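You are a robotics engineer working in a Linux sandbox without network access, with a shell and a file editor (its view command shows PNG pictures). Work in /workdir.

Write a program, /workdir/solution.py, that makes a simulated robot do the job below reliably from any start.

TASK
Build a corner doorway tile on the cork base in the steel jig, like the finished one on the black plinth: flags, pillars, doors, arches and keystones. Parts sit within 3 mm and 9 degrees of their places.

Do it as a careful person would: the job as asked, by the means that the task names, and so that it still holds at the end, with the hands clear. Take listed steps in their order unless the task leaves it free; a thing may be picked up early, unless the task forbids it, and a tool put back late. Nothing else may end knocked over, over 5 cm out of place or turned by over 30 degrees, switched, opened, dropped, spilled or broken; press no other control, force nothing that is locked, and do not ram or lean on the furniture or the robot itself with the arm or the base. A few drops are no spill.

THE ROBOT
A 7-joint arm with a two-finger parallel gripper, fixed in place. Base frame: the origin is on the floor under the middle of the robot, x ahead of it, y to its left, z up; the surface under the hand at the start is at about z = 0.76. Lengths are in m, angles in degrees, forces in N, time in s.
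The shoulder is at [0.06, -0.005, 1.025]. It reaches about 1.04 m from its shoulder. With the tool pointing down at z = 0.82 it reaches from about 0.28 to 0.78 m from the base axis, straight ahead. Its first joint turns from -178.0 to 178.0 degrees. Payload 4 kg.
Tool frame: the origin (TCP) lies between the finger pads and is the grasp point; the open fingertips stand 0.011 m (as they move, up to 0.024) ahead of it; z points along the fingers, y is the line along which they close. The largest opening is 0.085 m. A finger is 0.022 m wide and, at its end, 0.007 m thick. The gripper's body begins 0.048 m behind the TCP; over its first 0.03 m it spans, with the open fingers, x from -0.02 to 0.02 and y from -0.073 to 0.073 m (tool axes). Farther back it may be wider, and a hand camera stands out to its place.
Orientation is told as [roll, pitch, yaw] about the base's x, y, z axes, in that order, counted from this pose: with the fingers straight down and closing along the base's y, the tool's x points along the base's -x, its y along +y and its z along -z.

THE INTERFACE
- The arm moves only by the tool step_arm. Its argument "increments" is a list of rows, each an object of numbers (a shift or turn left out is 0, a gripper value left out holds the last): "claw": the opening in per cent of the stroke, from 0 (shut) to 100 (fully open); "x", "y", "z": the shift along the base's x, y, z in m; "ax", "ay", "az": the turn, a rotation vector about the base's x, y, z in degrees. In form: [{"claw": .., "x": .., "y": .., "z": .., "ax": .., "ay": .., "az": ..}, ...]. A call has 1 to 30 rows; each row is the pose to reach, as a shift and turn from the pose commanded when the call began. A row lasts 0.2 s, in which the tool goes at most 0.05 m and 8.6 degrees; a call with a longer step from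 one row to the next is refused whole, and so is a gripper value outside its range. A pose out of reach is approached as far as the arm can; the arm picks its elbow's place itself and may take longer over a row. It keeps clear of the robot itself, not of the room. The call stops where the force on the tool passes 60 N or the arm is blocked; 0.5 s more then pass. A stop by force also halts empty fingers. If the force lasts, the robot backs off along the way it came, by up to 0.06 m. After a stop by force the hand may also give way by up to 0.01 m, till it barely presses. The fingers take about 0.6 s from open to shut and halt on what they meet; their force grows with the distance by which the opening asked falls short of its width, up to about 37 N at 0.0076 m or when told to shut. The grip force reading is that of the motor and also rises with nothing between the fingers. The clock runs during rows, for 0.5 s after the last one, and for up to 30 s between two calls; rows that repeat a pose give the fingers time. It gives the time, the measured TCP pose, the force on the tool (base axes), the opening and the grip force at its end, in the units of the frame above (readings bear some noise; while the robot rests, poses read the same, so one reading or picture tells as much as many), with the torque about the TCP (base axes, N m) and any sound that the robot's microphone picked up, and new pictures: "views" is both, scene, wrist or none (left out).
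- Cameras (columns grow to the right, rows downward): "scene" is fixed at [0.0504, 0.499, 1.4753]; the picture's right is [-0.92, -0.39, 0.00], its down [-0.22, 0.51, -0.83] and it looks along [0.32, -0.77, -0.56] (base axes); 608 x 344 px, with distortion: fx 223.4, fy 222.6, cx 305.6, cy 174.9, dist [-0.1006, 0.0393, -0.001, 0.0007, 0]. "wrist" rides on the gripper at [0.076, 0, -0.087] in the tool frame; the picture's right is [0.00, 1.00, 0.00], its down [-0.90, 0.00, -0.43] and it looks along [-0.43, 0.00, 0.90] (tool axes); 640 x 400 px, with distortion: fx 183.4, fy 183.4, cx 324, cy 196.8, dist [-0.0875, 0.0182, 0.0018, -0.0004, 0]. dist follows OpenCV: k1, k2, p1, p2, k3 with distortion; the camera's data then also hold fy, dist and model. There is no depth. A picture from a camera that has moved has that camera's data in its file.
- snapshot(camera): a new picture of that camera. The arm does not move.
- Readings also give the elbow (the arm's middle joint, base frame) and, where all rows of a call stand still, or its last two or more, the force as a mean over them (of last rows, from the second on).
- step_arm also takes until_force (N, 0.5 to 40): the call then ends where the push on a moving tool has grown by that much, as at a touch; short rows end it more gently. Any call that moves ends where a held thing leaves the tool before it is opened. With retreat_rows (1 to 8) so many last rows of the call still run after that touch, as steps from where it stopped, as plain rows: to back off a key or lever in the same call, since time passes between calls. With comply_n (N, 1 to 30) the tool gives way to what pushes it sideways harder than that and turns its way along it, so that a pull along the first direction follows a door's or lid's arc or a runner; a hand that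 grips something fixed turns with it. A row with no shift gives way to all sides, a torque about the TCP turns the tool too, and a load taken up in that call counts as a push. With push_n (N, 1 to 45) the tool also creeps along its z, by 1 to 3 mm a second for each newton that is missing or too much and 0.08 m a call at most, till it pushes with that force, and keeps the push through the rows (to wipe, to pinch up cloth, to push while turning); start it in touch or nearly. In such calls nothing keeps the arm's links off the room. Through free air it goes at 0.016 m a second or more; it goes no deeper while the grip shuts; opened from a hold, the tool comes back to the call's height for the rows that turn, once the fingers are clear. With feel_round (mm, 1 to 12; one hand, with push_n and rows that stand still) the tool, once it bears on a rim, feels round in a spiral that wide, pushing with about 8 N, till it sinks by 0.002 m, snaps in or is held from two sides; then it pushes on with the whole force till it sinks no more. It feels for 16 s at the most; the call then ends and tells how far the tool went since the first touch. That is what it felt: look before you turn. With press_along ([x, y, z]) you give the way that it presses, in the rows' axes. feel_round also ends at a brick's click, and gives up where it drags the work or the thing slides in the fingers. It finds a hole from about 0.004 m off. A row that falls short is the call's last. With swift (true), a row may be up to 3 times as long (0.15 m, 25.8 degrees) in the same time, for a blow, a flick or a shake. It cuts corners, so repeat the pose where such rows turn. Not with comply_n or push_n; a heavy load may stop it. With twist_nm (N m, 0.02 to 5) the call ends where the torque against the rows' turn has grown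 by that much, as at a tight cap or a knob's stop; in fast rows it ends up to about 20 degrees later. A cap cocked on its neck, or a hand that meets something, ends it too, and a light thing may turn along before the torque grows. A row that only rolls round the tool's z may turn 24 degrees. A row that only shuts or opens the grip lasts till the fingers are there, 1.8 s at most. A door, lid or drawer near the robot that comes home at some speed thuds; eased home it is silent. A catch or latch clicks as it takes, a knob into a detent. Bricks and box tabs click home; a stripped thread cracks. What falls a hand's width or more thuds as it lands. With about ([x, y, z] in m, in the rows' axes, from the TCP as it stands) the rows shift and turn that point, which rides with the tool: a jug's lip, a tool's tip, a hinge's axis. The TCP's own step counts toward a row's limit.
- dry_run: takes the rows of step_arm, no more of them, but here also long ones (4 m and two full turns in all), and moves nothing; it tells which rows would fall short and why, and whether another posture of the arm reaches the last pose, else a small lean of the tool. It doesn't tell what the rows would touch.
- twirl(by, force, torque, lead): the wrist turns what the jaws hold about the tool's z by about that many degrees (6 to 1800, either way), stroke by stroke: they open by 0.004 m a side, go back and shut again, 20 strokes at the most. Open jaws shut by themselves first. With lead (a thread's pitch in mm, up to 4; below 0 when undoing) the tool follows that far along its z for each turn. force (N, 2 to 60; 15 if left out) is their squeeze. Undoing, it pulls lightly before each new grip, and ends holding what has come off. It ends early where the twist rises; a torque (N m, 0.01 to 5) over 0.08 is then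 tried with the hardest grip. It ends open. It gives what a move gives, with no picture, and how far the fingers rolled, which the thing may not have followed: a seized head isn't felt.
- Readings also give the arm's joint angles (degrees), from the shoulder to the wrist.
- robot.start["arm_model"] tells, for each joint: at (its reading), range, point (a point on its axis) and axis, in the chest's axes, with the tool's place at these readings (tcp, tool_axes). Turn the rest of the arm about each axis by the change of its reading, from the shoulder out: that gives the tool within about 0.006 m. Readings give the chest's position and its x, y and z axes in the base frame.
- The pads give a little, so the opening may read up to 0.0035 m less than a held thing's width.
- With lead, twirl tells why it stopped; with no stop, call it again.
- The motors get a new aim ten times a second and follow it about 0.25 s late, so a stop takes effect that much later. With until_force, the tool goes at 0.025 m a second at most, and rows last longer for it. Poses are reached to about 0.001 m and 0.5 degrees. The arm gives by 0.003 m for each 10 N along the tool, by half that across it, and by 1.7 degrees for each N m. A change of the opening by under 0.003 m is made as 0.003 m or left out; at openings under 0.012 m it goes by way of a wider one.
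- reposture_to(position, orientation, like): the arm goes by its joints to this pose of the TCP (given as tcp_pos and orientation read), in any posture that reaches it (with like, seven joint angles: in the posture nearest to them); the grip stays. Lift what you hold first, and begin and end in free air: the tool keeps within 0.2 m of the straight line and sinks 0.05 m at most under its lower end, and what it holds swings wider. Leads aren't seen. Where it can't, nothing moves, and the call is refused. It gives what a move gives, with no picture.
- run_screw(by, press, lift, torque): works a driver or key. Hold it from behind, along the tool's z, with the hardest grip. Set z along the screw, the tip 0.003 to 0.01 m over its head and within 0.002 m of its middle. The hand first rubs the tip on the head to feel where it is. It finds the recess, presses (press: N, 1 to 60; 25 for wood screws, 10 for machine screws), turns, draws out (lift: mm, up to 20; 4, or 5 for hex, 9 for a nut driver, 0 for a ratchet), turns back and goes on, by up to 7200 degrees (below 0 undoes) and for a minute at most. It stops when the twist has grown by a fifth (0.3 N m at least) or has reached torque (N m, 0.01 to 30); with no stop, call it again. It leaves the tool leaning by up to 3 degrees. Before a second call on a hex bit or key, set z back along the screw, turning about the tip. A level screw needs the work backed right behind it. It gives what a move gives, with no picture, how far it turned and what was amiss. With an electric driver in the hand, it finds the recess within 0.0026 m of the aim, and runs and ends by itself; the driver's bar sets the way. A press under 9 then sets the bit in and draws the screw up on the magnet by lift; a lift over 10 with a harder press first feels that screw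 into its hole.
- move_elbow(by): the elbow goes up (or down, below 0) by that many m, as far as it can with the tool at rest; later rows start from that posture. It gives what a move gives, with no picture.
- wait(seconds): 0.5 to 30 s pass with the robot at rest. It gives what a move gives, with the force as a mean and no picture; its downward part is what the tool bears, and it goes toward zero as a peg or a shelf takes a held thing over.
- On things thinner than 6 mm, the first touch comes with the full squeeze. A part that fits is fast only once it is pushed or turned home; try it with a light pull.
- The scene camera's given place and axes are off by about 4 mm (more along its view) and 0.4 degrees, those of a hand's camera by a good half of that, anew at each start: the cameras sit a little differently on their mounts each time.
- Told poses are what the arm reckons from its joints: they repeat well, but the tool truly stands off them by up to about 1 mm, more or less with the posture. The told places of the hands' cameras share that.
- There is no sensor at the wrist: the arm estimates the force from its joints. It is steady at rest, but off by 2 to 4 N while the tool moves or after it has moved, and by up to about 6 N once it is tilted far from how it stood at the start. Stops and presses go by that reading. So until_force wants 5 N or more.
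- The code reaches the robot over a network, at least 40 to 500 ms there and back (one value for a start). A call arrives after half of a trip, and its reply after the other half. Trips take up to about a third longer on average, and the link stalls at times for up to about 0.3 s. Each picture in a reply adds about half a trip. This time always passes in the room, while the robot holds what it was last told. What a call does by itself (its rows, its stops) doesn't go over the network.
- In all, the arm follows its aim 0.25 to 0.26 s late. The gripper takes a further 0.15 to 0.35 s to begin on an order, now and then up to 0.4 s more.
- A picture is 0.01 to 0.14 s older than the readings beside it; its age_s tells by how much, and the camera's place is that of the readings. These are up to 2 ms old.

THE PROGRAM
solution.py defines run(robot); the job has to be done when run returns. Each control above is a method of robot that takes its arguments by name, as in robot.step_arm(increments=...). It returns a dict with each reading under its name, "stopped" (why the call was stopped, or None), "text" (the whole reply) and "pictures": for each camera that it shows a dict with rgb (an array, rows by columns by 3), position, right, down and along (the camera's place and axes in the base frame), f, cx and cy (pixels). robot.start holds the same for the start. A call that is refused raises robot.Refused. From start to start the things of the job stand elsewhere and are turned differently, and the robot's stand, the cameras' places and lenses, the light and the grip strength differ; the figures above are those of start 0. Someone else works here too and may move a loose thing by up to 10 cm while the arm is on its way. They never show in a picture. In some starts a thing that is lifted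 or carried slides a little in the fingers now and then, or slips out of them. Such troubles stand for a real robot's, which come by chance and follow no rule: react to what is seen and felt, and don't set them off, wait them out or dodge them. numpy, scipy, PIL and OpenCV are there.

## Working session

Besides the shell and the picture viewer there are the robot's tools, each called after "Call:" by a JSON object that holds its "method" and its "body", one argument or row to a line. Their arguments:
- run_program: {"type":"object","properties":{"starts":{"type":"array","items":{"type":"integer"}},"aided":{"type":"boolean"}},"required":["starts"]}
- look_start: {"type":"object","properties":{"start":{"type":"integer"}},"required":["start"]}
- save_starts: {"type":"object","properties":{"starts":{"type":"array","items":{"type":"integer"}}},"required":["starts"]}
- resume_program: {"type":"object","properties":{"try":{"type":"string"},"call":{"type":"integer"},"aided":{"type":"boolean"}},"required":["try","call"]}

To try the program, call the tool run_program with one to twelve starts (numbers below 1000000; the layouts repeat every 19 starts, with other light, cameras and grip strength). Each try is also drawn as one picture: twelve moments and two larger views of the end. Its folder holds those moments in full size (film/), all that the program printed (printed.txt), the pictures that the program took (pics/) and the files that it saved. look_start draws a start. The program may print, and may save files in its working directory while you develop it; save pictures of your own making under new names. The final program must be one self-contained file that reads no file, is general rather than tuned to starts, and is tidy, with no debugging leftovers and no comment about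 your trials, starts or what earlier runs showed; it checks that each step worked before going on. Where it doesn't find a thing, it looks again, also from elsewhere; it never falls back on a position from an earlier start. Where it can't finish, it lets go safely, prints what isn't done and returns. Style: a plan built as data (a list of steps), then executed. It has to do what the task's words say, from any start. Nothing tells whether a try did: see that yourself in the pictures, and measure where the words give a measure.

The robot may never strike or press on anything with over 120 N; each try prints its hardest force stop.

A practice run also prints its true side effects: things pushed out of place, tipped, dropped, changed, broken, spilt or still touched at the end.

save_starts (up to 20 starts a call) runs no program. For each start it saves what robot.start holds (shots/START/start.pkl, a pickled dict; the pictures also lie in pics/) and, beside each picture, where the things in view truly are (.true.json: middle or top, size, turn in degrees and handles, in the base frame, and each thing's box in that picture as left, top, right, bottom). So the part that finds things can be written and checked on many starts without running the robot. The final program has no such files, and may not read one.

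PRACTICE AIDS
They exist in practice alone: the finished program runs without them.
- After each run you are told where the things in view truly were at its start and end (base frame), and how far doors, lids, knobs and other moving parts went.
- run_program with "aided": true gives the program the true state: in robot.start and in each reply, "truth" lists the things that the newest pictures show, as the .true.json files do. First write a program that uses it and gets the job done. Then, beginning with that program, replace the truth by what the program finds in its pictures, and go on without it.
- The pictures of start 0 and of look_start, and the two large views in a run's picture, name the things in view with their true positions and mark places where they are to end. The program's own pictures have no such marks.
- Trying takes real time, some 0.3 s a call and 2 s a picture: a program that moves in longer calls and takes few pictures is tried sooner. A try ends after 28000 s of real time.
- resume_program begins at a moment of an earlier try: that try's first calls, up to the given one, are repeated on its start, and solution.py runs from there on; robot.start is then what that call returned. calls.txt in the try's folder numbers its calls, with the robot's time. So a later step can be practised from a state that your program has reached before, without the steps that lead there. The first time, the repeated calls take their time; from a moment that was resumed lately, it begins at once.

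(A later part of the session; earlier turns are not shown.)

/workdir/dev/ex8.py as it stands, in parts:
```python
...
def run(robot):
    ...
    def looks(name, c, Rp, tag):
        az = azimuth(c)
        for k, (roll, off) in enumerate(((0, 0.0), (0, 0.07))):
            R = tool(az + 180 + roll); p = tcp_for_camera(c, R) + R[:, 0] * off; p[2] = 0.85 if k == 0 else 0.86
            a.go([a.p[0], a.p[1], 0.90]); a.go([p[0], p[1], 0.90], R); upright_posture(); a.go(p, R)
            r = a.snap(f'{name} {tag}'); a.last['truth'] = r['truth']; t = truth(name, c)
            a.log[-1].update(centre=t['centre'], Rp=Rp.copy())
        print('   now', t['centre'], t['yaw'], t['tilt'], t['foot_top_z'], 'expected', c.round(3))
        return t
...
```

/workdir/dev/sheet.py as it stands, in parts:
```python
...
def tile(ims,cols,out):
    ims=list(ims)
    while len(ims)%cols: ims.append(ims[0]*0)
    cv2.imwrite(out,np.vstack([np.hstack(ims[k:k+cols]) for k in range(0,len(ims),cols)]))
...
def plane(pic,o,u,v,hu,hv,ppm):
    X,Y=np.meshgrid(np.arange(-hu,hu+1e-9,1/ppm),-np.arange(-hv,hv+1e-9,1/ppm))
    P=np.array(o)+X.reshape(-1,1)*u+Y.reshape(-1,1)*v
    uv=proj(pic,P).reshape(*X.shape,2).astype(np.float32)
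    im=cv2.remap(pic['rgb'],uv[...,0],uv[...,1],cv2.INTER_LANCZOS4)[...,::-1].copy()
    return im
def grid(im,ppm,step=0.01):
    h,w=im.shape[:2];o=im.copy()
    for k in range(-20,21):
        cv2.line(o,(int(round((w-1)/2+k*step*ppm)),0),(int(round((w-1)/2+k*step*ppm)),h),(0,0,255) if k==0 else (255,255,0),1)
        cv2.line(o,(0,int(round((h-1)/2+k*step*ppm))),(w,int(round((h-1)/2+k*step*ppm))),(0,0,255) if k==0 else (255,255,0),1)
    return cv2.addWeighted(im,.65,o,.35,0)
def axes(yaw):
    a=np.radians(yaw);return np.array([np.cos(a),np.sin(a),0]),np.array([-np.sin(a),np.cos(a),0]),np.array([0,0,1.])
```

View /tmp/a.png

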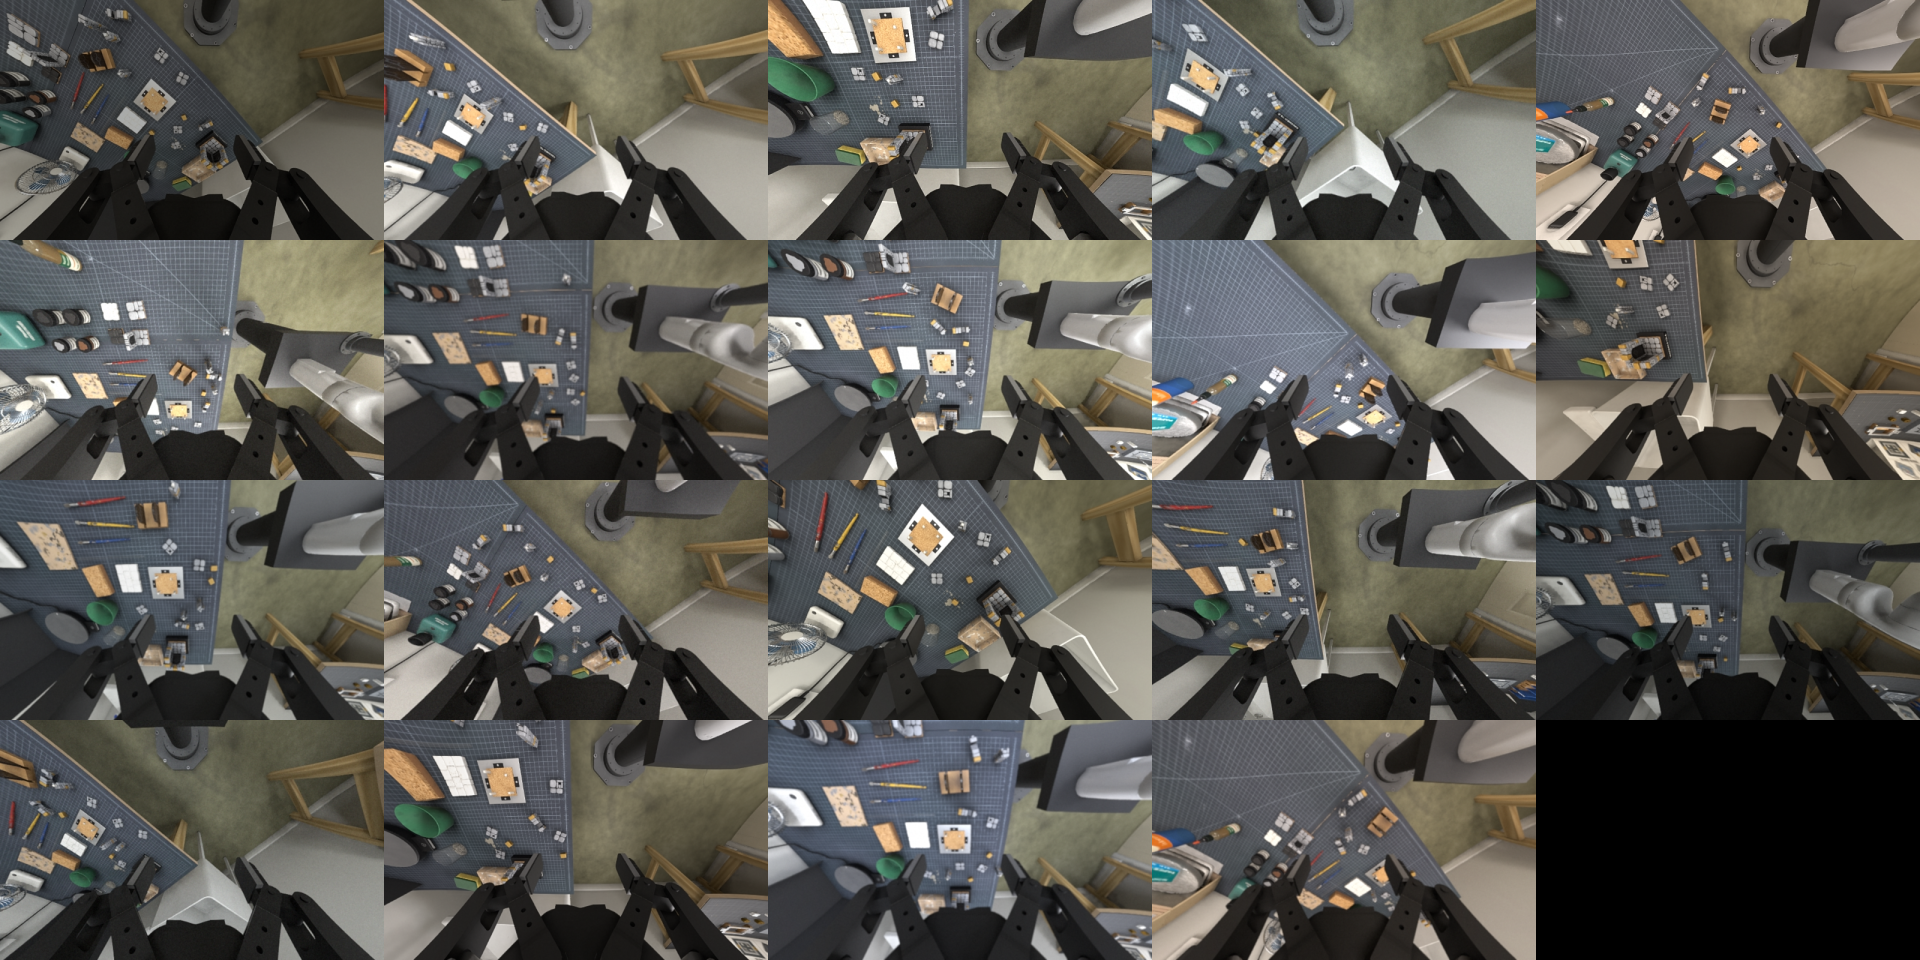

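```bash
cd /workdir && df -h . | tail -1 && du -sh runs && cat > dev/motion.py <<'E'
import numpy as np, cv2, pickle, math, time
from scipy.spatial.transform import Rotation

DOWN = np.diag([-1.0, 1.0, -1.0])
SHOULDER = np.array([60.0, 0.0, 1025.0])
UPPER_ARM, FOREARM, WRIST = 420.8, 314.3, 309.5
UP = np.array([0, 0, 1.0])
TABLE = 760.0

def turn(vector):
    return Rotation.from_rotvec(vector, degrees=True).as_matrix()

def rz(angle):
    return turn([0, 0, angle])

def ry(angle):
    return turn([0, angle, 0])

def turn_between(a, b):
    return Rotation.from_matrix(b @ a.T).as_rotvec(degrees=True)

def heading(v):
    return math.degrees(math.atan2(v[1], v[0]))

def wrap(a, period=360.0):
    return (a + period / 2) % period - period / 2

def facing(yaw, tilt=0.0):
    """Fingers down, the camera's side towards the heading yaw."""
    return rz(yaw + 180) @ DOWN @ ry(-tilt)

def posture(p, R):
    w = p - WRIST * R[:, 2] - SHOULDER
    q4 = math.acos(np.clip((w @ w - UPPER_ARM ** 2 - FOREARM ** 2) / (2 * UPPER_ARM * FOREARM), -1, 1))
    q2 = math.atan2(math.hypot(w[0], w[1]), w[2]) - math.atan2(FOREARM * math.sin(q4), UPPER_ARM + FOREARM * math.cos(q4))
    q1, q2, q4 = heading(w), math.degrees(q2), math.degrees(q4)
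    m = ry(-q2 - q4) @ rz(-q1) @ R @ rz(180)
    return np.array([q1, q2, 0, q4, -heading(m[:, 2]), math.degrees(math.acos(np.clip(m[2, 2], -1, 1))), -heading([-m[2, 0], m[2, 1]])])

def attitude(q):
    return rz(q[0]) @ ry(q[1] + q[3]) @ rz(-q[4]) @ ry(q[5]) @ rz(180 - q[6])

def reachable(p, R):
    q = posture(p, R)
    return 14 < q[3] < 138 and abs(q[4]) < 95 and 22 < q[5] < 112 and abs(q[6]) < 166

class Arm:
    def __init__(s, robot):
        s.robot = robot; s.log = []; s.note(robot.start)
    def note(s, r):
        s.reply = r
        s.p = 1000 * np.array(r['tcp_pos'], float); s.R = Rotation.from_euler('xyz', r['orientation'], degrees=True).as_matrix() @ DOWN
        return r
    def way(s, start, stops, pace):
        way = [start]
        for p, R in stops:
            p0, R0 = way[-1]; q0, q1 = posture(p0, R0), posture(p, R)
            n = max(1, math.ceil(np.linalg.norm(p - p0) / pace))
            while True:
                leg = [(p0 + (p - p0) * k / n, attitude(q0 + (q1 - q0) * k / n)) for k in range(n + 1)]
                if all(np.linalg.norm(turn_between(a[1], b[1])) <= 7.5 for a, b in zip(leg, leg[1:])): break
                n += 1
            way += leg[1:]
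        return way[1:]
    def move(s, *stops, pace=40, opening=None, **options):
        way = s.way((s.p, s.R), stops, pace)
        while way:
            part, way = way[:30], way[30:]
            rows = [dict(zip(('x', 'y', 'z', 'ax', 'ay', 'az'), map(float, np.r_[(p - s.p) / 1000, turn_between(s.R, R)]))) for p, R in part]
            if opening is not None: rows[0]['claw'] = float(min(100, opening / 0.85))
            s.note(s.robot.step_arm(increments=rows, **options))
            if s.reply['stopped'] or np.linalg.norm(s.p - part[-1][0]) > 6 or np.linalg.norm(turn_between(s.R, part[-1][1])) > 1:
                print('short', s.reply['stopped'], (s.p - part[-1][0]).round(1), turn_between(s.R, part[-1][1]).round(1), s.reply['joint angles']); return False
        return True
    def tidy(s, p=None, R=None):
        p, R = (s.p, s.R) if p is None else (p, R)
        s.note(s.robot.reposture_to(position=(p / 1000).tolist(), orientation=Rotation.from_matrix(R @ DOWN).as_euler('xyz', degrees=True).tolist(), like=posture(p, R).tolist()))
    def grip(s, opening):
        return s.note(s.robot.step_arm(increments=[{'claw': float(min(100, opening / 0.85))}]))
    def snap(s, tag='', **more):
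        r = s.robot.snapshot(camera='wrist')
        s.log.append(dict(tag=tag, pic=r['pictures']['wrist'], truth=r.get('truth'), last={k: v for k, v in s.reply.items() if k not in ('pictures', 'truth')}, **more))
        return r
    def save(s, name='log.pkl'):
        pickle.dump(s.log, open(name, 'wb'))
E
cat > dev/ex9.py <<'E'
PARTS=('holed floor flag','plain floor flag','corner pillar','door jamb','plank door','stone arch','ochre keystone')
def run(robot):
    a = Arm(robot)
    try: work(a, robot)
    finally: a.save()
def work(a, robot):
    T = list(robot.start['truth'])
    az = heading(a.p - SHOULDER)
    a.tidy(SHOULDER * [1, 1, 0] + rz(az) @ [450, 0, 1050], facing(az)); print(a.reply['joint angles'], posture(a.p, a.R).round(1))
    r = a.snap('overview'); T += r['truth']
    seen = {}
    def add(ts):
        for t in ts: seen[t['name'], tuple(t['centre'])] = t
    add(T)
    jig = [t for t in T if t['name'] == 'steel tile jig'][0]
    J = np.array(jig['centre']) * 1000; az = heading(J - SHOULDER)
    for roll, off, z in [(0, (-76, 0), 980), (45, (-10, 0), 900), (135, (-10, 0), 900), (90, (-76, 60), 950), (-90, (-76, 60), 950), (-135, (-10, 0), 900), (-45, (-10, 0), 900), (0, (-76, 0), 900)]:
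        p = J * [1, 1, 0] + rz(az + roll) @ [*off, z]
        if reachable(p, facing(az + roll)):
            a.move((p, facing(az + roll))); add(a.snap(f'calib {roll}')['truth'])
    yaw = jig['yaw'] + 90
    xs = [-270, -140, -10, 120, 250, 380]
    for x, y in [(x, -100) for x in xs] + [(x, 90) for x in xs[::-1]]:
        p = J * [1, 1, 0] + rz(jig['yaw']) @ [x, y - 76, 925]
        while not reachable(p, facing(yaw)):
            d = (p - SHOULDER) * [1, 1, 0]; p = p + d / np.linalg.norm(d) * (10 if np.linalg.norm(d) < 400 else -10)
        a.move((p, facing(yaw))); add(a.snap(f'survey {x} {y}')['truth'])
    parts = sorted([t for t in seen.values() if t['name'] in PARTS], key=lambda t: heading(np.array(t['centre']) * 1000 - SHOULDER))
    tall = [np.array(t['centre']) * 1000 for t in seen.values() if 'sample' in t['name']]
    print(len(parts), list({t['name'] for t in seen.values()}))
    rng = np.random.default_rng(int(abs(J[0] + a.p[1] * 10)))
    for t in parts:
        c = np.array(t['centre']) * 1000; az = heading(c - SHOULDER)
        def ok(p, R): return reachable(p, R) and reachable(p * [1, 1, 0] + [0, 0, 905], R) and all(np.linalg.norm((p + R[:, 0] * k - s)[:2]) > 150 or p[2] > 895 for s in tall for k in (0, 76))
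        for yaw in sorted([t['yaw'] + k * 90 for k in range(4)], key=lambda y: abs(wrap(y - az)) + rng.uniform(0, 150)):
            R = facing(yaw); p = c * [1, 1, 0] + rz(yaw) @ [-70, 0, 862]; q = c * [1, 1, 0] + [0, 0, 856]
            if ok(p, R) and ok(q, R):
                high = lambda p: p * [1, 1, 0] + [0, 0, 905]
                a.move((high(a.p), a.R), (high(p), R), (high(p), R), (p, R), opening=55); a.snap('above', thing=t)
                a.move((q, R)); a.snap('pre', thing=t)
                break
        else: print('skipped', t['name'])
    print(a.reply['joint angles'])
E
cat dev/motion.py dev/ex9.py > solution.py && python3 -c "
exec(open('dev/motion.py').read())
s=pickle.load(open('shots/10/start.pkl','rb'))
p=np.array(s['tcp_pos'])*1000
print(posture(p,DOWN).round(1),s['joint angles'], attitude(posture(p,DOWN)).round(3))
R=facing(30,40); print(np.abs(attitude(posture(p,R))-R).max(), R[:,0],R[:,2])
"
```

```text
/dev/vda        252G  1.7G   80G   3% /
320M	runs
[ -75.3   18.2    0.    82.2   -0.    79.6 -104.7] [-75.3, 18.2, 0.3, 82.1, -0.1, 79.7, -104.4] [[-1. -0.  0.]
 [-0.  1.  0.]
 [ 0.  0. -1.]]
3.3306690738754696e-16 [ 0.66341395  0.38302222 -0.64278761] [-0.5566704  -0.3213938  -0.76604444]
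```

Call:
{"method": "run_program", "body": {
  "starts": [100,101,102,103,104,105],
  "aided": true
}}

```text
start 100: the program ran to its end; ended at 122 s after 78 calls; force stops 0; side effects: none; picture: runs/011_start100/film.png
truly, at the start (base frame, m): holed floor flag middle [0.457, -0.651, 0.764], turned -7.0 degrees; holed floor flag middle [0.361, -0.643, 0.764], turned -161.0 degrees; holed floor flag middle [0.382, -0.435, 0.764], turned -99.0 degrees; plain floor flag middle [0.424, -0.56, 0.764], turned -107.0 degrees; corner pillar middle [0.01, -0.405, 0.798], turned -155.0 degrees; door jamb middle [-0.101, -0.361, 0.788], turned -178.0 degrees; door jamb middle [0.122, -0.375, 0.788], turned -70.0 degrees; plank door middle [0.046, -0.51, 0.795], turned 144.0 degrees; plank door middle [0.071, -0.477, 0.795], turned 144.0 degrees; stone arch middle [0.231, -0.401, 0.774], turned 163.0 degrees; stone arch middle [0.07, -0.378, 0.774], turned -102.0 degrees; ochre keystone middle [0.16, -0.414, 0.768], turned 76.0 degrees; ochre keystone middle [0.478, -0.592, 0.768], turned -136.0 degrees; slotted parts holder middle [0.058, -0.494, 0.769], turned 144.0 degrees; steel tile jig middle [0.27, -0.525, 0.777], turned 180.0 degrees; rough plaster cast middle [0.25, -0.66, 0.766], turned 180.0 degrees
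truly, at the end (base frame, m): holed floor flag middle [0.457, -0.651, 0.764], turned -7.0 degrees; holed floor flag middle [0.361, -0.643, 0.764], turned -161.0 degrees; holed floor flag middle [0.382, -0.435, 0.764], turned -99.0 degrees; plain floor flag middle [0.424, -0.56, 0.764], turned -107.0 degrees; corner pillar middle [0.01, -0.405, 0.798], turned -155.0 degrees; door jamb middle [-0.101, -0.361, 0.788], turned -178.0 degrees; door jamb middle [0.122, -0.375, 0.788], turned -70.0 degrees; plank door middle [0.046, -0.51, 0.795], turned 144.0 degrees; plank door middle [0.071, -0.477, 0.795], turned 144.0 degrees; stone arch middle [0.231, -0.401, 0.774], turned 163.0 degrees; stone arch middle [0.07, -0.378, 0.774], turned -102.0 degrees; ochre keystone middle [0.16, -0.414, 0.768], turned 76.0 degrees; ochre keystone middle [0.478, -0.592, 0.768], turned -136.0 degrees; steel tile jig middle [0.27, -0.525, 0.777], turned 180.0 degrees; finished sample tile middle [0.575, -0.505, 0.818], turned 180.0 degrees; rough plaster cast middle [0.25, -0.66, 0.766], turned 180.0 degrees
[-76.5, 19.9, -1.7, 81.5, 0.5, 78.8, -0.4] [-75.2  19.8   0.   81.5  -0.1  78.7   0. ]
13 ['stirring rod', 'single doorway tile', 'open tile box', 'ochre keystone', 'finished sample tile', 'grey floor tile', 'door jamb', 'slotted parts holder', 'yellow stippling brush', 'plain floor flag', 'steel tile jig', 'corner pillar', 'rough plaster cast', 'holed floor flag', 'plank door', 'stone arch']
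skipped holed floor flag
skipped holed floor flag
skipped plain floor flag
skipped ochre keystone
[-45.5, 41.9, 14.4, 82.4, -11.6, 57.2, -36.3]

start 101: the program crashed; ended at 8 s after 2 calls; force stops 0; side effects: none; picture: runs/011_start101/film.png
truly, at the start (base frame, m): holed floor flag middle [0.428, -0.386, 0.764], turned -133.0 degrees; holed floor flag middle [0.215, -0.401, 0.764], turned -167.0 degrees; holed floor flag middle [0.28, -0.391, 0.764], turned -123.0 degrees; plain floor flag middle [0.36, -0.408, 0.764], turned -6.0 degrees; corner pillar middle [0.429, -0.562, 0.798], turned 61.0 degrees; door jamb middle [-0.088, -0.406, 0.788], turned 163.0 degrees; door jamb middle [0.358, -0.499, 0.788], turned 129.0 degrees; plank door middle [0.043, -0.55, 0.795], turned 170.0 degrees; plank door middle [0.05, -0.509, 0.795], turned 170.0 degrees; stone arch middle [0.089, -0.437, 0.774], turned -20.0 degrees; stone arch middle [0.105, -0.389, 0.774], turned -177.0 degrees; ochre keystone middle [0.49, -0.505, 0.768], turned 172.0 degrees; ochre keystone middle [0.366, -0.351, 0.768], turned 57.0 degrees; finished sample tile middle [0.575, -0.505, 0.818], turned 180.0 degrees
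truly, at the end (base frame, m): holed floor flag middle [0.428, -0.386, 0.764], turned -133.0 degrees; holed floor flag middle [0.215, -0.401, 0.764], turned -167.0 degrees; holed floor flag middle [0.28, -0.391, 0.764], turned -123.0 degrees; plain floor flag middle [0.36, -0.408, 0.764], turned -6.0 degrees; corner pillar middle [0.429, -0.562, 0.798], turned 61.0 degrees; door jamb middle [-0.088, -0.406, 0.788], turned 163.0 degrees; door jamb middle [0.358, -0.499, 0.788], turned 129.0 degrees; plank door middle [0.043, -0.55, 0.795], turned 170.0 degrees; plank door middle [0.05, -0.509, 0.795], turned 170.0 degrees; stone arch middle [0.089, -0.437, 0.774], turned -20.0 degrees; stone arch middle [0.105, -0.389, 0.774], turned -177.0 degrees; ochre keystone middle [0.49, -0.505, 0.768], turned 172.0 degrees; ochre keystone middle [0.366, -0.351, 0.768], turned 57.0 degrees; finished sample tile middle [0.575, -0.505, 0.818], turned 180.0 degrees
[-23.0, 19.7, 1.6, 81.6, -0.7, 78.7, 0.9] [-24.   19.7   0.   81.6  -0.2  78.7   0.3]
Traceback (most recent call last):
  File "solution.py", line 89, in run
    try: work(a, robot)
         ~~~~^^^^^^^^^^
  File "solution.py", line 100, in work
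    jig = [t for t in T if t['name'] == 'steel tile jig'][0]
          ~~~~~~~~~~~~~~~~~~~~~~~~~~~~~~~~~~~~~~~~~~~~~~~^^^
IndexError: list index out of range

start 102: the program ran to its end; ended at 130 s after 82 calls; force stops 0; side effects: none; picture: runs/011_start102/film.png
truly, at the start (base frame, m): holed floor flag middle [0.33, -0.447, 0.764], turned -155.0 degrees; holed floor flag middle [0.328, -0.615, 0.764], turned -3.0 degrees; holed floor flag middle [0.264, -0.406, 0.764], turned -124.0 degrees; plain floor flag middle [0.403, -0.546, 0.764], turned 152.0 degrees; corner pillar middle [-0.046, -0.59, 0.798], turned 131.0 degrees; door jamb middle [0.404, -0.402, 0.788], turned 106.0 degrees; door jamb middle [0.202, -0.408, 0.788], turned -152.0 degrees; plank door middle [-0.027, -0.509, 0.795], turned 155.0 degrees; plank door middle [-0.009, -0.471, 0.795], turned 155.0 degrees; stone arch middle [0.082, -0.443, 0.774], turned -85.0 degrees; stone arch middle [0.073, -0.522, 0.774], turned -138.0 degrees; ochre keystone middle [0.135, -0.425, 0.768], turned 171.0 degrees; ochre keystone middle [0.447, -0.656, 0.768], turned -156.0 degrees; finished sample tile middle [0.525, -0.505, 0.818], turned -180.0 degrees; steel tile jig middle [0.22, -0.525, 0.777], turned -180.0 degrees
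truly, at the end (base frame, m): holed floor flag middle [0.33, -0.447, 0.764], turned -155.0 degrees; holed floor flag middle [0.328, -0.615, 0.764], turned -3.0 degrees; holed floor flag middle [0.264, -0.406, 0.764], turned -124.0 degrees; plain floor flag middle [0.403, -0.546, 0.764], turned 152.0 degrees; corner pillar middle [-0.046, -0.59, 0.798], turned 131.0 degrees; door jamb middle [0.404, -0.402, 0.788], turned 106.0 degrees; door jamb middle [0.202, -0.408, 0.788], turned -152.0 degrees; plank door middle [-0.027, -0.509, 0.795], turned 155.0 degrees; plank door middle [-0.009, -0.471, 0.795], turned 155.0 degrees; stone arch middle [0.082, -0.443, 0.774], turned -85.0 degrees; stone arch middle [0.073, -0.522, 0.774], turned -138.0 degrees; ochre keystone middle [0.135, -0.425, 0.768], turned 171.0 degrees; ochre keystone middle [0.447, -0.656, 0.768], turned -156.0 degrees; steel tile jig middle [0.22, -0.525, 0.777], turned -180.0 degrees; finished sample tile middle [0.525, -0.505, 0.818], turned -180.0 degrees; rough plaster cast middle [0.2, -0.66, 0.766], turned -180.0 degrees
[-43.3, 19.8, 0.1, 81.5, 0.1, 78.8, 0.1] [-43.2  19.8   0.   81.5   0.2  78.7  -0.2]
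13 ['stone arch', 'stirring rod', 'plank door', 'single doorway tile', 'grey floor tile', 'finished sample tile', 'steel tile jig', 'slotted parts holder', 'door jamb', 'ochre keystone', 'holed floor flag', 'rough plaster cast', 'corner pillar', 'yellow stippling brush', 'basing gravel tub', 'open tile box', 'primed floor tile', 'plain floor flag']
skipped ochre keystone
skipped plain floor flag
skipped door jamb
[-50.3, 39.7, 14.6, 86.7, -11.4, 55.0, 3.2]

start 103: the program crashed; ended at 8 s after 2 calls; force stops 0; side effects: none; picture: runs/011_start103/film.png
truly, at the start (base frame, m): holed floor flag middle [0.611, -0.221, 0.764], turned 152.0 degrees; holed floor flag middle [0.377, -0.452, 0.764], turned -14.0 degrees; holed floor flag middle [0.671, -0.302, 0.764], turned -146.0 degrees; plain floor flag middle [0.52, -0.114, 0.764], turned 92.0 degrees; corner pillar middle [0.218, -0.44, 0.798], turned 53.0 degrees; door jamb middle [0.409, -0.196, 0.788], turned 136.0 degrees; door jamb middle [0.19, -0.396, 0.788], turned 42.0 degrees; plank door middle [0.339, -0.364, 0.795], turned -119.0 degrees; plank door middle [0.302, -0.343, 0.795], turned -119.0 degrees; stone arch middle [0.316, -0.481, 0.774], turned 165.0 degrees; stone arch middle [0.344, -0.233, 0.774], turned -2.0 degrees; ochre keystone middle [0.545, -0.201, 0.768], turned 14.0 degrees; ochre keystone middle [0.409, -0.39, 0.768], turned -164.0 degrees; finished sample tile middle [0.693, -0.092, 0.818], turned -135.0 degrees
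truly, at the end (base frame, m): holed floor flag middle [0.611, -0.221, 0.764], turned 152.0 degrees; holed floor flag middle [0.377, -0.452, 0.764], turned -14.0 degrees; holed floor flag middle [0.671, -0.302, 0.764], turned -146.0 degrees; plain floor flag middle [0.52, -0.114, 0.764], turned 92.0 degrees; corner pillar middle [0.218, -0.44, 0.798], turned 53.0 degrees; door jamb middle [0.409, -0.196, 0.788], turned 136.0 degrees; door jamb middle [0.19, -0.396, 0.788], turned 42.0 degrees; plank door middle [0.339, -0.364, 0.795], turned -119.0 degrees; plank door middle [0.302, -0.343, 0.795], turned -119.0 degrees; stone arch middle [0.316, -0.481, 0.774], turned 165.0 degrees; stone arch middle [0.344, -0.233, 0.774], turned -2.0 degrees; ochre keystone middle [0.545, -0.201, 0.768], turned 14.0 degrees; ochre keystone middle [0.409, -0.39, 0.768], turned -164.0 degrees; finished sample tile middle [0.693, -0.092, 0.818], turned -135.0 degrees
[7.6, 19.7, -2.1, 81.6, 0.8, 78.7, -0.4] [ 9.2 19.7  0.  81.7  0.1 78.7  0.1]
Traceback (most recent call last):
  File "solution.py", line 89, in run
    try: work(a, robot)
         ~~~~^^^^^^^^^^
  File "solution.py", line 100, in work
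    jig = [t for t in T if t['name'] == 'steel tile jig'][0]
          ~~~~~~~~~~~~~~~~~~~~~~~~~~~~~~~~~~~~~~~~~~~~~~~^^^
IndexError: list index out of range

start 104: the program crashed; ended at 8 s after 2 calls; force stops 0; side effects: none; picture: runs/011_start104/film.png
truly, at the start (base frame, m): holed floor flag middle [0.322, -0.534, 0.764], turned 78.0 degrees; holed floor flag middle [0.322, -0.455, 0.764], turned -52.0 degrees; holed floor flag middle [0.405, -0.497, 0.764], turned -166.0 degrees; plain floor flag middle [0.433, -0.7, 0.764], turned 142.0 degrees; corner pillar middle [-0.132, -0.501, 0.798], turned -55.0 degrees; door jamb middle [0.395, -0.615, 0.788], turned -80.0 degrees; door jamb middle [0.123, -0.492, 0.788], turned 148.0 degrees; plank door middle [-0.02, -0.569, 0.795], turned 176.0 degrees; plank door middle [-0.017, -0.528, 0.795], turned 176.0 degrees; stone arch middle [0.154, -0.423, 0.774], turned 42.0 degrees; stone arch middle [0.037, -0.452, 0.774], turned -126.0 degrees; ochre keystone middle [0.219, -0.467, 0.768], turned 168.0 degrees; ochre keystone middle [0.317, -0.612, 0.768], turned 50.0 degrees; finished sample tile middle [0.525, -0.555, 0.818], turned 180.0 degrees
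truly, at the end (base frame, m): holed floor flag middle [0.322, -0.534, 0.764], turned 78.0 degrees; holed floor flag middle [0.322, -0.455, 0.764], turned -52.0 degrees; holed floor flag middle [0.405, -0.497, 0.764], turned -166.0 degrees; plain floor flag middle [0.433, -0.7, 0.764], turned 142.0 degrees; corner pillar middle [-0.132, -0.501, 0.798], turned -55.0 degrees; door jamb middle [0.395, -0.615, 0.788], turned -80.0 degrees; door jamb middle [0.123, -0.492, 0.788], turned 148.0 degrees; plank door middle [-0.02, -0.569, 0.795], turned 176.0 degrees; plank door middle [-0.017, -0.528, 0.795], turned 176.0 degrees; stone arch middle [0.154, -0.423, 0.774], turned 42.0 degrees; stone arch middle [0.037, -0.452, 0.774], turned -126.0 degrees; ochre keystone middle [0.219, -0.467, 0.768], turned 168.0 degrees; ochre keystone middle [0.317, -0.612, 0.768], turned 50.0 degrees; finished sample tile middle [0.525, -0.555, 0.818], turned 180.0 degrees
[-23.7, 19.6, 3.0, 81.7, -0.9, 78.8, 0.7] [-25.6  19.7   0.   81.6   0.2  78.7  -0.4]
Traceback (most recent call last):
  File "solution.py", line 89, in run
    try: work(a, robot)
         ~~~~^^^^^^^^^^
  File "solution.py", line 100, in work
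    jig = [t for t in T if t['name'] == 'steel tile jig'][0]
          ~~~~~~~~~~~~~~~~~~~~~~~~~~~~~~~~~~~~~~~~~~~~~~~^^^
IndexError: list index out of range

start 105: the program ran to its end; ended at 106 s after 86 calls; force stops 0; side effects: none; picture: runs/011_start105/film.png
truly, at the start (base frame, m): holed floor flag middle [0.097, -0.504, 0.764], turned -135.0 degrees; holed floor flag middle [0.414, -0.404, 0.764], turned -76.0 degrees; holed floor flag middle [0.33, -0.64, 0.764], turned -153.0 degrees; plain floor flag middle [0.155, -0.41, 0.764], turned 174.0 degrees; corner pillar middle [0.285, -0.405, 0.798], turned 137.0 degrees; door jamb middle [-0.043, -0.476, 0.788], turned 66.0 degrees; door jamb middle [0.34, -0.465, 0.788], turned -38.0 degrees; plank door middle [0.012, -0.57, 0.795], turned -179.0 degrees; plank door middle [0.011, -0.528, 0.795], turned -179.0 degrees; stone arch middle [0.395, -0.477, 0.774], turned 75.0 degrees; stone arch middle [-0.153, -0.431, 0.774], turned 91.0 degrees; ochre keystone middle [0.164, -0.36, 0.768], turned -176.0 degrees; ochre keystone middle [0.209, -0.367, 0.768], turned -59.0 degrees; steel tile jig middle [0.22, -0.525, 0.777], turned 180.0 degrees; slotted parts holder middle [0.012, -0.549, 0.769], turned -179.0 degrees; rough plaster cast middle [0.2, -0.66, 0.766], turned 180.0 degrees
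truly, at the end (base frame, m): holed floor flag middle [0.097, -0.504, 0.764], turned -135.0 degrees; holed floor flag middle [0.414, -0.404, 0.764], turned -76.0 degrees; holed floor flag middle [0.33, -0.64, 0.764], turned -153.0 degrees; plain floor flag middle [0.155, -0.41, 0.764], turned 174.0 degrees; corner pillar middle [0.285, -0.405, 0.798], turned 137.0 degrees; door jamb middle [-0.043, -0.476, 0.788], turned 66.0 degrees; door jamb middle [0.34, -0.465, 0.788], turned -38.0 degrees; plank door middle [0.012, -0.57, 0.795], turned -179.0 degrees; plank door middle [0.011, -0.528, 0.795], turned -179.0 degrees; stone arch middle [0.395, -0.477, 0.774], turned 75.0 degrees; stone arch middle [-0.153, -0.431, 0.774], turned 91.0 degrees; ochre keystone middle [0.164, -0.36, 0.768], turned -176.0 degrees; ochre keystone middle [0.209, -0.367, 0.768], turned -59.0 degrees; steel tile jig middle [0.22, -0.525, 0.777], turned 180.0 degrees; finished sample tile middle [0.525, -0.505, 0.818], turned 180.0 degrees; rough plaster cast middle [0.2, -0.66, 0.766], turned 180.0 degrees
[-82.1, 19.8, 1.8, 81.4, -0.5, 78.9, 0.7] [-83.2  19.9   0.   81.3   0.1  78.9  -0.1]
13 ['holed floor flag', 'stirring rod', 'steel tile jig', 'plank door', 'basing gravel tub', 'ochre keystone', 'grey floor tile', 'plain floor flag', 'slotted parts holder', 'open tile box', 'corner pillar', 'stone arch', 'rough plaster cast', 'yellow stippling brush', 'single doorway tile', 'door jamb', 'finished sample tile']
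skipped stone arch
skipped holed floor flag
[-50.8, 41.9, 14.5, 82.3, -11.5, 57.1, -60.0]
```

```bash
cd /workdir && python3 - <<'E'
s=open('dev/ex9.py').read()
s=s.replace("""    jig = [t for t in T""","""    c = np.mean([t['centre'] for t in T if t['name'] in PARTS], 0) * 1000; az = heading(c - SHOULDER)
    a.move((c * [1, 1, 0] + rz(az) @ [-76, 0, 930], facing(az))); T += a.snap('middle')['truth']; add(T)
    jig = [t for t in T""")
s=s.replace("""        else: print('skipped', t['name'])
""","""        else: print('skipped', t['name'])
        if t['name'] in done or np.linalg.norm((c - SHOULDER)[:2]) > 640 or min([np.linalg.norm((c - s)[:2]) for s in tall] + [999]) < 290: continue
        done.add(t['name'])
        a.move((high(a.p), a.R))
        for yaw in sorted([t['yaw'] + k * 90 for k in range(4)], key=lambda y: wrap(y - az)):
            for tilt in (40, 30, 20):
                R = facing(yaw, tilt); cam = c * [1, 1, 0] + rz(yaw) @ [85, 0, 0]
                p = cam - R @ [76, 0, -87]; p[2] = 858
                if reachable(p, R) and reachable(high(p), R):
                    a.move((high(a.p), a.R), (high(p), R), (high(p), R), (p, R), opening=60); a.snap('side', thing=t); break
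        a.move((high(a.p), a.R)); a.move((high(c), facing(az)))
        if abs(a.reply['joint angles'][2]) > 30: print('tidy', a.reply['joint angles']); a.tidy()
""")
s=s.replace("    for t in parts:\n","    done = set(); high = lambda p: p * [1, 1, 0] + [0, 0, 905]\n    for t in parts:\n").replace("print(len(parts), list({t['name'] for t in seen.values()}))","print(len(parts))")
open('dev/ex9.py','w').write(s)
E
cat dev/motion.py dev/ex9.py > solution.py
```

```text
(no output)
```

Call:
{"method": "run_program", "body": {
  "starts": [101,106,107,112,114,115],
  "aided": true
}}

```text
start 101: the program ran to its end; ended at 205 s after 126 calls; force stops 0; side effects: none; picture: runs/012_start101/film.png
truly, at the start (base frame, m): holed floor flag middle [0.428, -0.386, 0.764], turned -133.0 degrees; holed floor flag middle [0.215, -0.401, 0.764], turned -167.0 degrees; holed floor flag middle [0.28, -0.391, 0.764], turned -123.0 degrees; plain floor flag middle [0.36, -0.408, 0.764], turned -6.0 degrees; corner pillar middle [0.429, -0.562, 0.798], turned 61.0 degrees; door jamb middle [-0.088, -0.406, 0.788], turned 163.0 degrees; door jamb middle [0.358, -0.499, 0.788], turned 129.0 degrees; plank door middle [0.043, -0.55, 0.795], turned 170.0 degrees; plank door middle [0.05, -0.509, 0.795], turned 170.0 degrees; stone arch middle [0.089, -0.437, 0.774], turned -20.0 degrees; stone arch middle [0.105, -0.389, 0.774], turned -177.0 degrees; ochre keystone middle [0.49, -0.505, 0.768], turned 172.0 degrees; ochre keystone middle [0.366, -0.351, 0.768], turned 57.0 degrees; finished sample tile middle [0.575, -0.505, 0.818], turned 180.0 degrees
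truly, at the end (base frame, m): holed floor flag middle [0.428, -0.386, 0.764], turned -133.0 degrees; holed floor flag middle [0.215, -0.401, 0.764], turned -167.0 degrees; holed floor flag middle [0.28, -0.391, 0.764], turned -123.0 degrees; plain floor flag middle [0.36, -0.408, 0.764], turned -6.0 degrees; corner pillar middle [0.429, -0.562, 0.798], turned 61.0 degrees; door jamb middle [-0.088, -0.406, 0.788], turned 163.0 degrees; door jamb middle [0.358, -0.499, 0.788], turned 129.0 degrees; plank door middle [0.043, -0.55, 0.795], turned 170.0 degrees; plank door middle [0.05, -0.509, 0.795], turned 170.0 degrees; stone arch middle [0.089, -0.437, 0.774], turned -20.0 degrees; stone arch middle [0.105, -0.389, 0.774], turned -177.0 degrees; ochre keystone middle [0.49, -0.505, 0.768], turned 172.0 degrees; ochre keystone middle [0.366, -0.351, 0.768], turned 57.0 degrees; finished sample tile middle [0.575, -0.505, 0.818], turned 180.0 degrees; steel tile jig middle [0.27, -0.525, 0.777], turned 180.0 degrees; rough plaster cast middle [0.25, -0.66, 0.766], turned 180.0 degrees
[-23.0, 19.7, 1.6, 81.6, -0.7, 78.7, 0.9] [-24.   19.7   0.   81.6  -0.2  78.7   0.3]
13
skipped corner pillar
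skipped ochre keystone
[-44.9, 40.8, 2.9, 83.9, -2.6, 55.5, -84.3]

start 106: the program ran to its end; ended at 219 s after 140 calls; force stops 0; side effects: none; picture: runs/012_start106/film.png
truly, at the start (base frame, m): holed floor flag middle [0.481, -0.187, 0.764], turned 14.0 degrees; holed floor flag middle [0.421, -0.282, 0.764], turned 116.0 degrees; holed floor flag middle [0.646, -0.299, 0.764], turned 0.0 degrees; plain floor flag middle [0.754, -0.248, 0.764], turned 33.0 degrees; corner pillar middle [0.72, -0.305, 0.798], turned -113.0 degrees; door jamb middle [0.384, -0.412, 0.788], turned -25.0 degrees; door jamb middle [0.28, -0.45, 0.788], turned -139.0 degrees; plank door middle [0.39, -0.543, 0.795], turned -162.0 degrees; plank door middle [0.377, -0.503, 0.795], turned -162.0 degrees; stone arch middle [0.256, -0.63, 0.774], turned 122.0 degrees; stone arch middle [0.218, -0.499, 0.774], turned -94.0 degrees; ochre keystone middle [0.323, -0.387, 0.768], turned 41.0 degrees; ochre keystone middle [0.443, -0.224, 0.768], turned 146.0 degrees; steel tile jig middle [0.527, -0.357, 0.777], turned -135.0 degrees; rough plaster cast middle [0.608, -0.467, 0.766], turned -135.0 degrees; slotted parts holder middle [0.383, -0.523, 0.769], turned -162.0 degrees
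truly, at the end (base frame, m): holed floor flag middle [0.481, -0.187, 0.764], turned 14.0 degrees; holed floor flag middle [0.421, -0.282, 0.764], turned 116.0 degrees; holed floor flag middle [0.646, -0.299, 0.764], turned 0.0 degrees; plain floor flag middle [0.754, -0.248, 0.764], turned 33.0 degrees; corner pillar middle [0.72, -0.305, 0.798], turned -113.0 degrees; door jamb middle [0.384, -0.412, 0.788], turned -25.0 degrees; door jamb middle [0.28, -0.45, 0.788], turned -139.0 degrees; plank door middle [0.39, -0.543, 0.795], turned -162.0 degrees; plank door middle [0.377, -0.503, 0.795], turned -162.0 degrees; stone arch middle [0.256, -0.63, 0.774], turned 122.0 degrees; stone arch middle [0.218, -0.499, 0.774], turned -94.0 degrees; ochre keystone middle [0.323, -0.387, 0.768], turned 41.0 degrees; ochre keystone middle [0.443, -0.224, 0.768], turned 146.0 degrees; steel tile jig middle [0.527, -0.357, 0.777], turned -135.0 degrees; finished sample tile middle [0.728, -0.127, 0.818], turned -135.0 degrees; rough plaster cast middle [0.608, -0.467, 0.766], turned -135.0 degrees
[-38.5, 19.8, -1.2, 81.5, 0.6, 78.8, -0.6] [-37.5  19.8   0.   81.5   0.1  78.8  -0.4]
13
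skipped corner pillar
skipped plain floor flag
[-35.8, 34.5, -18.0, 99.0, 13.9, 48.7, 25.7]

start 107: the program ran to its end; ended at 235 s after 131 calls; force stops 0; side effects: none; picture: runs/012_start107/film.png
truly, at the start (base frame, m): holed floor flag middle [0.215, -0.271, 0.764], turned 155.0 degrees; holed floor flag middle [0.306, -0.188, 0.764], turned -94.0 degrees; holed floor flag middle [0.428, -0.081, 0.764], turned -9.0 degrees; plain floor flag middle [0.546, -0.229, 0.764], turned -3.0 degrees; corner pillar middle [0.271, -0.252, 0.798], turned 149.0 degrees; door jamb middle [0.2, -0.463, 0.788], turned -70.0 degrees; door jamb middle [0.397, -0.143, 0.788], turned 75.0 degrees; plank door middle [0.262, -0.411, 0.795], turned -147.0 degrees; plank door middle [0.239, -0.376, 0.795], turned -147.0 degrees; stone arch middle [0.322, -0.345, 0.774], turned 170.0 degrees; stone arch middle [0.474, -0.029, 0.774], turned 137.0 degrees; ochre keystone middle [0.548, -0.12, 0.768], turned -64.0 degrees; ochre keystone middle [0.63, -0.17, 0.768], turned -41.0 degrees; steel tile jig middle [0.421, -0.251, 0.777], turned -135.0 degrees; rough plaster cast middle [0.502, -0.361, 0.766], turned -135.0 degrees; finished sample tile middle [0.622, -0.021, 0.818], turned -135.0 degrees
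truly, at the end (base frame, m): holed floor flag middle [0.215, -0.271, 0.764], turned 155.0 degrees; holed floor flag middle [0.306, -0.188, 0.764], turned -94.0 degrees; holed floor flag middle [0.428, -0.081, 0.764], turned -9.0 degrees; plain floor flag middle [0.546, -0.229, 0.764], turned -3.0 degrees; corner pillar middle [0.271, -0.252, 0.798], turned 149.0 degrees; door jamb middle [0.2, -0.463, 0.788], turned -70.0 degrees; door jamb middle [0.397, -0.143, 0.788], turned 75.0 degrees; plank door middle [0.262, -0.411, 0.795], turned -147.0 degrees; plank door middle [0.239, -0.376, 0.795], turned -147.0 degrees; stone arch middle [0.322, -0.345, 0.774], turned 170.0 degrees; stone arch middle [0.474, -0.029, 0.774], turned 137.0 degrees; ochre keystone middle [0.548, -0.12, 0.768], turned -64.0 degrees; ochre keystone middle [0.63, -0.17, 0.768], turned -41.0 degrees; steel tile jig middle [0.421, -0.251, 0.777], turned -135.0 degrees; finished sample tile middle [0.622, -0.021, 0.818], turned -135.0 degrees; rough plaster cast middle [0.502, -0.361, 0.766], turned -135.0 degrees
[-22.7, 19.7, 2.4, 81.5, -1.1, 78.9, 0.9] [-24.2  19.8   0.   81.4  -0.2  79.   -0.1]
13
skipped ochre keystone
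skipped ochre keystone
skipped stone arch
[-21.2, 25.3, -11.2, 115.3, 7.1, 40.1, -93.5]

start 112: the program ran to its end; ended at 214 s after 124 calls; force stops 0; side effects: none; picture: runs/012_start112/film.png
truly, at the start (base frame, m): holed floor flag middle [0.407, -0.36, 0.764], turned -29.0 degrees; holed floor flag middle [0.443, -0.604, 0.764], turned 70.0 degrees; holed floor flag middle [0.203, -0.34, 0.764], turned 77.0 degrees; plain floor flag middle [0.397, -0.457, 0.764], turned -87.0 degrees; corner pillar middle [0.008, -0.345, 0.798], turned -83.0 degrees; door jamb middle [0.406, -0.294, 0.788], turned 78.0 degrees; door jamb middle [0.423, -0.506, 0.788], turned 46.0 degrees; plank door middle [0.074, -0.489, 0.795], turned -176.0 degrees; plank door middle [0.071, -0.447, 0.795], turned -176.0 degrees; stone arch middle [0.164, -0.428, 0.774], turned -99.0 degrees; stone arch middle [-0.011, -0.41, 0.774], turned 15.0 degrees; ochre keystone middle [0.336, -0.339, 0.768], turned 56.0 degrees; ochre keystone middle [0.468, -0.409, 0.768], turned 29.0 degrees
truly, at the end (base frame, m): holed floor flag middle [0.407, -0.36, 0.764], turned -29.0 degrees; holed floor flag middle [0.443, -0.604, 0.764], turned 70.0 degrees; holed floor flag middle [0.203, -0.34, 0.764], turned 77.0 degrees; plain floor flag middle [0.397, -0.457, 0.764], turned -87.0 degrees; corner pillar middle [0.008, -0.345, 0.798], turned -83.0 degrees; door jamb middle [0.406, -0.294, 0.788], turned 78.0 degrees; door jamb middle [0.423, -0.506, 0.788], turned 46.0 degrees; plank door middle [0.074, -0.489, 0.795], turned -176.0 degrees; plank door middle [0.071, -0.447, 0.795], turned -176.0 degrees; stone arch middle [0.164, -0.428, 0.774], turned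 -99.0 degrees; stone arch middle [-0.011, -0.41, 0.774], turned 15.0 degrees; ochre keystone middle [0.336, -0.339, 0.768], turned 56.0 degrees; ochre keystone middle [0.468, -0.409, 0.768], turned 29.0 degrees; steel tile jig middle [0.27, -0.475, 0.777], turned 180.0 degrees; finished sample tile middle [0.575, -0.455, 0.818], turned 180.0 degrees; rough plaster cast middle [0.25, -0.61, 0.766], turned 180.0 degrees
[-15.6, 19.7, 0.6, 81.6, 0.0, 78.7, 0.2] [-15.9  19.7   0.   81.7   0.2  78.6  -0.2]
13
tidy [-77.4, 26.0, 31.8, 104.9, -16.6, 54.1, 16.4]
tidy [-102.4, 26.0, -47.6, 112.2, 24.6, 52.0, -25.2]
skipped holed floor flag
skipped door jamb
skipped ochre keystone
[-49.4, 33.5, -13.1, 100.1, 9.5, 47.9, 19.7]

start 114: the program ran to its end; ended at 231 s after 145 calls; force stops 0; side effects: none; picture: runs/012_start114/film.png
truly, at the start (base frame, m): holed floor flag middle [0.737, -0.218, 0.764], turned -71.0 degrees; holed floor flag middle [0.372, -0.244, 0.764], turned 50.0 degrees; holed floor flag middle [0.651, -0.204, 0.764], turned -179.0 degrees; plain floor flag middle [0.445, -0.176, 0.764], turned -29.0 degrees; corner pillar middle [0.288, -0.418, 0.798], turned 59.0 degrees; door jamb middle [0.421, -0.369, 0.788], turned -46.0 degrees; door jamb middle [0.315, -0.385, 0.788], turned 18.0 degrees; plank door middle [0.38, -0.479, 0.795], turned -174.0 degrees; plank door middle [0.375, -0.437, 0.795], turned -174.0 degrees; stone arch middle [0.625, -0.089, 0.774], turned 121.0 degrees; stone arch middle [0.259, -0.355, 0.774], turned 82.0 degrees; ochre keystone middle [0.591, -0.175, 0.768], turned -66.0 degrees; ochre keystone middle [0.665, -0.317, 0.768], turned -60.0 degrees; finished sample tile middle [0.728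, -0.056, 0.818], turned -135.0 degrees; steel tile jig middle [0.527, -0.286, 0.777], turned -135.0 degrees
truly, at the end (base frame, m): holed floor flag middle [0.737, -0.218, 0.764], turned -71.0 degrees; holed floor flag middle [0.372, -0.244, 0.764], turned 50.0 degrees; holed floor flag middle [0.651, -0.204, 0.764], turned -179.0 degrees; plain floor flag middle [0.445, -0.176, 0.764], turned -29.0 degrees; corner pillar middle [0.288, -0.418, 0.798], turned 59.0 degrees; door jamb middle [0.421, -0.369, 0.788], turned -46.0 degrees; door jamb middle [0.315, -0.385, 0.788], turned 18.0 degrees; plank door middle [0.38, -0.479, 0.795], turned -174.0 degrees; plank door middle [0.375, -0.437, 0.795], turned -174.0 degrees; stone arch middle [0.625, -0.089, 0.774], turned 121.0 degrees; stone arch middle [0.259, -0.355, 0.774], turned 82.0 degrees; ochre keystone middle [0.591, -0.175, 0.768], turned -66.0 degrees; ochre keystone middle [0.665, -0.317, 0.768], turned -60.0 degrees; steel tile jig middle [0.527, -0.286, 0.777], turned -135.0 degrees; finished sample tile middle [0.728, -0.056, 0.818], turned -135.0 degrees; rough plaster cast middle [0.608, -0.396, 0.766], turned -135.0 degrees
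[-3.5, 19.6, 1.3, 81.7, -0.3, 78.6, 0.4] [-4.2 19.7  0.  81.7  0.1 78.6 -0.1]
13
tidy [-50.6, 30.0, -37.6, 102.0, 21.6, 55.6, -20.4]
skipped holed floor flag
skipped holed floor flag
skipped stone arch
[-12.9, 43.6, 9.9, 78.1, -7.9, 58.9, -41.8]

start 115: the program ran to its end; ended at 253 s after 146 calls; force stops 0; side effects: none; picture: runs/012_start115/film.png
truly, at the start (base frame, m): holed floor flag middle [0.534, -0.145, 0.764], turned -102.0 degrees; holed floor flag middle [0.419, -0.24, 0.764], turned -73.0 degrees; holed floor flag middle [0.676, -0.164, 0.764], turned 103.0 degrees; plain floor flag middle [0.58, -0.022, 0.764], turned -27.0 degrees; corner pillar middle [0.47, -0.165, 0.798], turned 75.0 degrees; door jamb middle [0.294, -0.296, 0.788], turned -108.0 degrees; door jamb middle [0.309, -0.528, 0.788], turned -168.0 degrees; plank door middle [0.378, -0.427, 0.795], turned -137.0 degrees; plank door middle [0.349, -0.397, 0.795], turned -137.0 degrees; stone arch middle [0.439, -0.362, 0.774], turned 77.0 degrees; stone arch middle [0.219, -0.414, 0.774], turned 62.0 degrees; ochre keystone middle [0.574, -0.095, 0.768], turned -175.0 degrees; ochre keystone middle [0.356, -0.293, 0.768], turned 81.0 degrees; slotted parts holder middle [0.364, -0.412, 0.769], turned -137.0 degrees; single doorway tile middle [0.357, -0.605, 0.789], turned -135.0 degrees; grey floor tile middle [0.297, -0.665, 0.764], turned -130.0 degrees
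truly, at the end (base frame, m): holed floor flag middle [0.534, -0.145, 0.764], turned -102.0 degrees; holed floor flag middle [0.419, -0.24, 0.764], turned -73.0 degrees; holed floor flag middle [0.676, -0.164, 0.764], turned 103.0 degrees; plain floor flag middle [0.58, -0.022, 0.764], turned -27.0 degrees; corner pillar middle [0.47, -0.165, 0.798], turned 75.0 degrees; door jamb middle [0.294, -0.296, 0.788], turned -108.0 degrees; door jamb middle [0.309, -0.528, 0.788], turned -168.0 degrees; plank door middle [0.378, -0.427, 0.795], turned -137.0 degrees; plank door middle [0.349, -0.397, 0.795], turned -137.0 degrees; stone arch middle [0.439, -0.362, 0.774], turned 77.0 degrees; stone arch middle [0.219, -0.414, 0.774], turned 62.0 degrees; ochre keystone middle [0.574, -0.095, 0.768], turned -175.0 degrees; ochre keystone middle [0.356, -0.293, 0.768], turned 81.0 degrees; finished sample tile middle [0.728, -0.056, 0.818], turned -135.0 degrees; steel tile jig middle [0.527, -0.286, 0.777], turned -135.0 degrees; open tile box middle [0.887, -0.109, 0.777], turned -135.0 degrees
[-72.8, 19.7, 0.7, 81.6, -0.3, 78.9, 0.3] [-73.   19.7   0.   81.6  -0.   78.8  -0.1]
13
tidy [-67.3, 27.4, -31.5, 103.8, 17.4, 53.3, -16.8]
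skipped holed floor flag
[-23.2, 44.9, -36.3, 85.9, 29.3, 58.8, 42.8]
```

```bash
cd /workdir && cat > /tmp/v.py <<'E'
import sys; sys.path.insert(0,'dev')
from sheet import *
import glob
names=sys.argv[1].split(','); ims=[]
for name in names:
  n=0
  for run in sys.argv[2].split(','):
    log=pickle.load(open(f'runs/012_start{run}/log.pkl','rb'))
    for l in log:
        if l['tag']=='side' and name in l['thing']['name']:
            t=l['thing']; c=np.array(t['centre']); u,v,w=axes(t['yaw']); d=l['pic']['position']-c
            if abs(d@v)>abs(d@u): o=c+v*np.sign(d@v)*t['size'][1]/2; a=u; s='y+' if d@v>0 else 'y-'
            else: o=c+u*np.sign(d@u)*t['size'][0]/2; a=v; s='x+' if d@u>0 else 'x-'
            o[2]=t['foot_top_z'][0]+0.03
            im=plane(l['pic'],o,a,w,0.04,0.05,5000); im=(255*(im/255.)**0.7).astype(np.uint8); im=grid(im,5000)
            cv2.putText(im,f"{run} {name} {s}",(5,18),0,0.6,(0,255,255),1); ims.append(im)
tile(ims,4,'/tmp/a.png')
E
python3 /tmp/v.py arch,door\  107 ; python3 /tmp/v.py arch,plank 107; cp /tmp/a.png /tmp/b.png; python3 /tmp/v.py pillar,jamb 107
```

```text
(no output)
```

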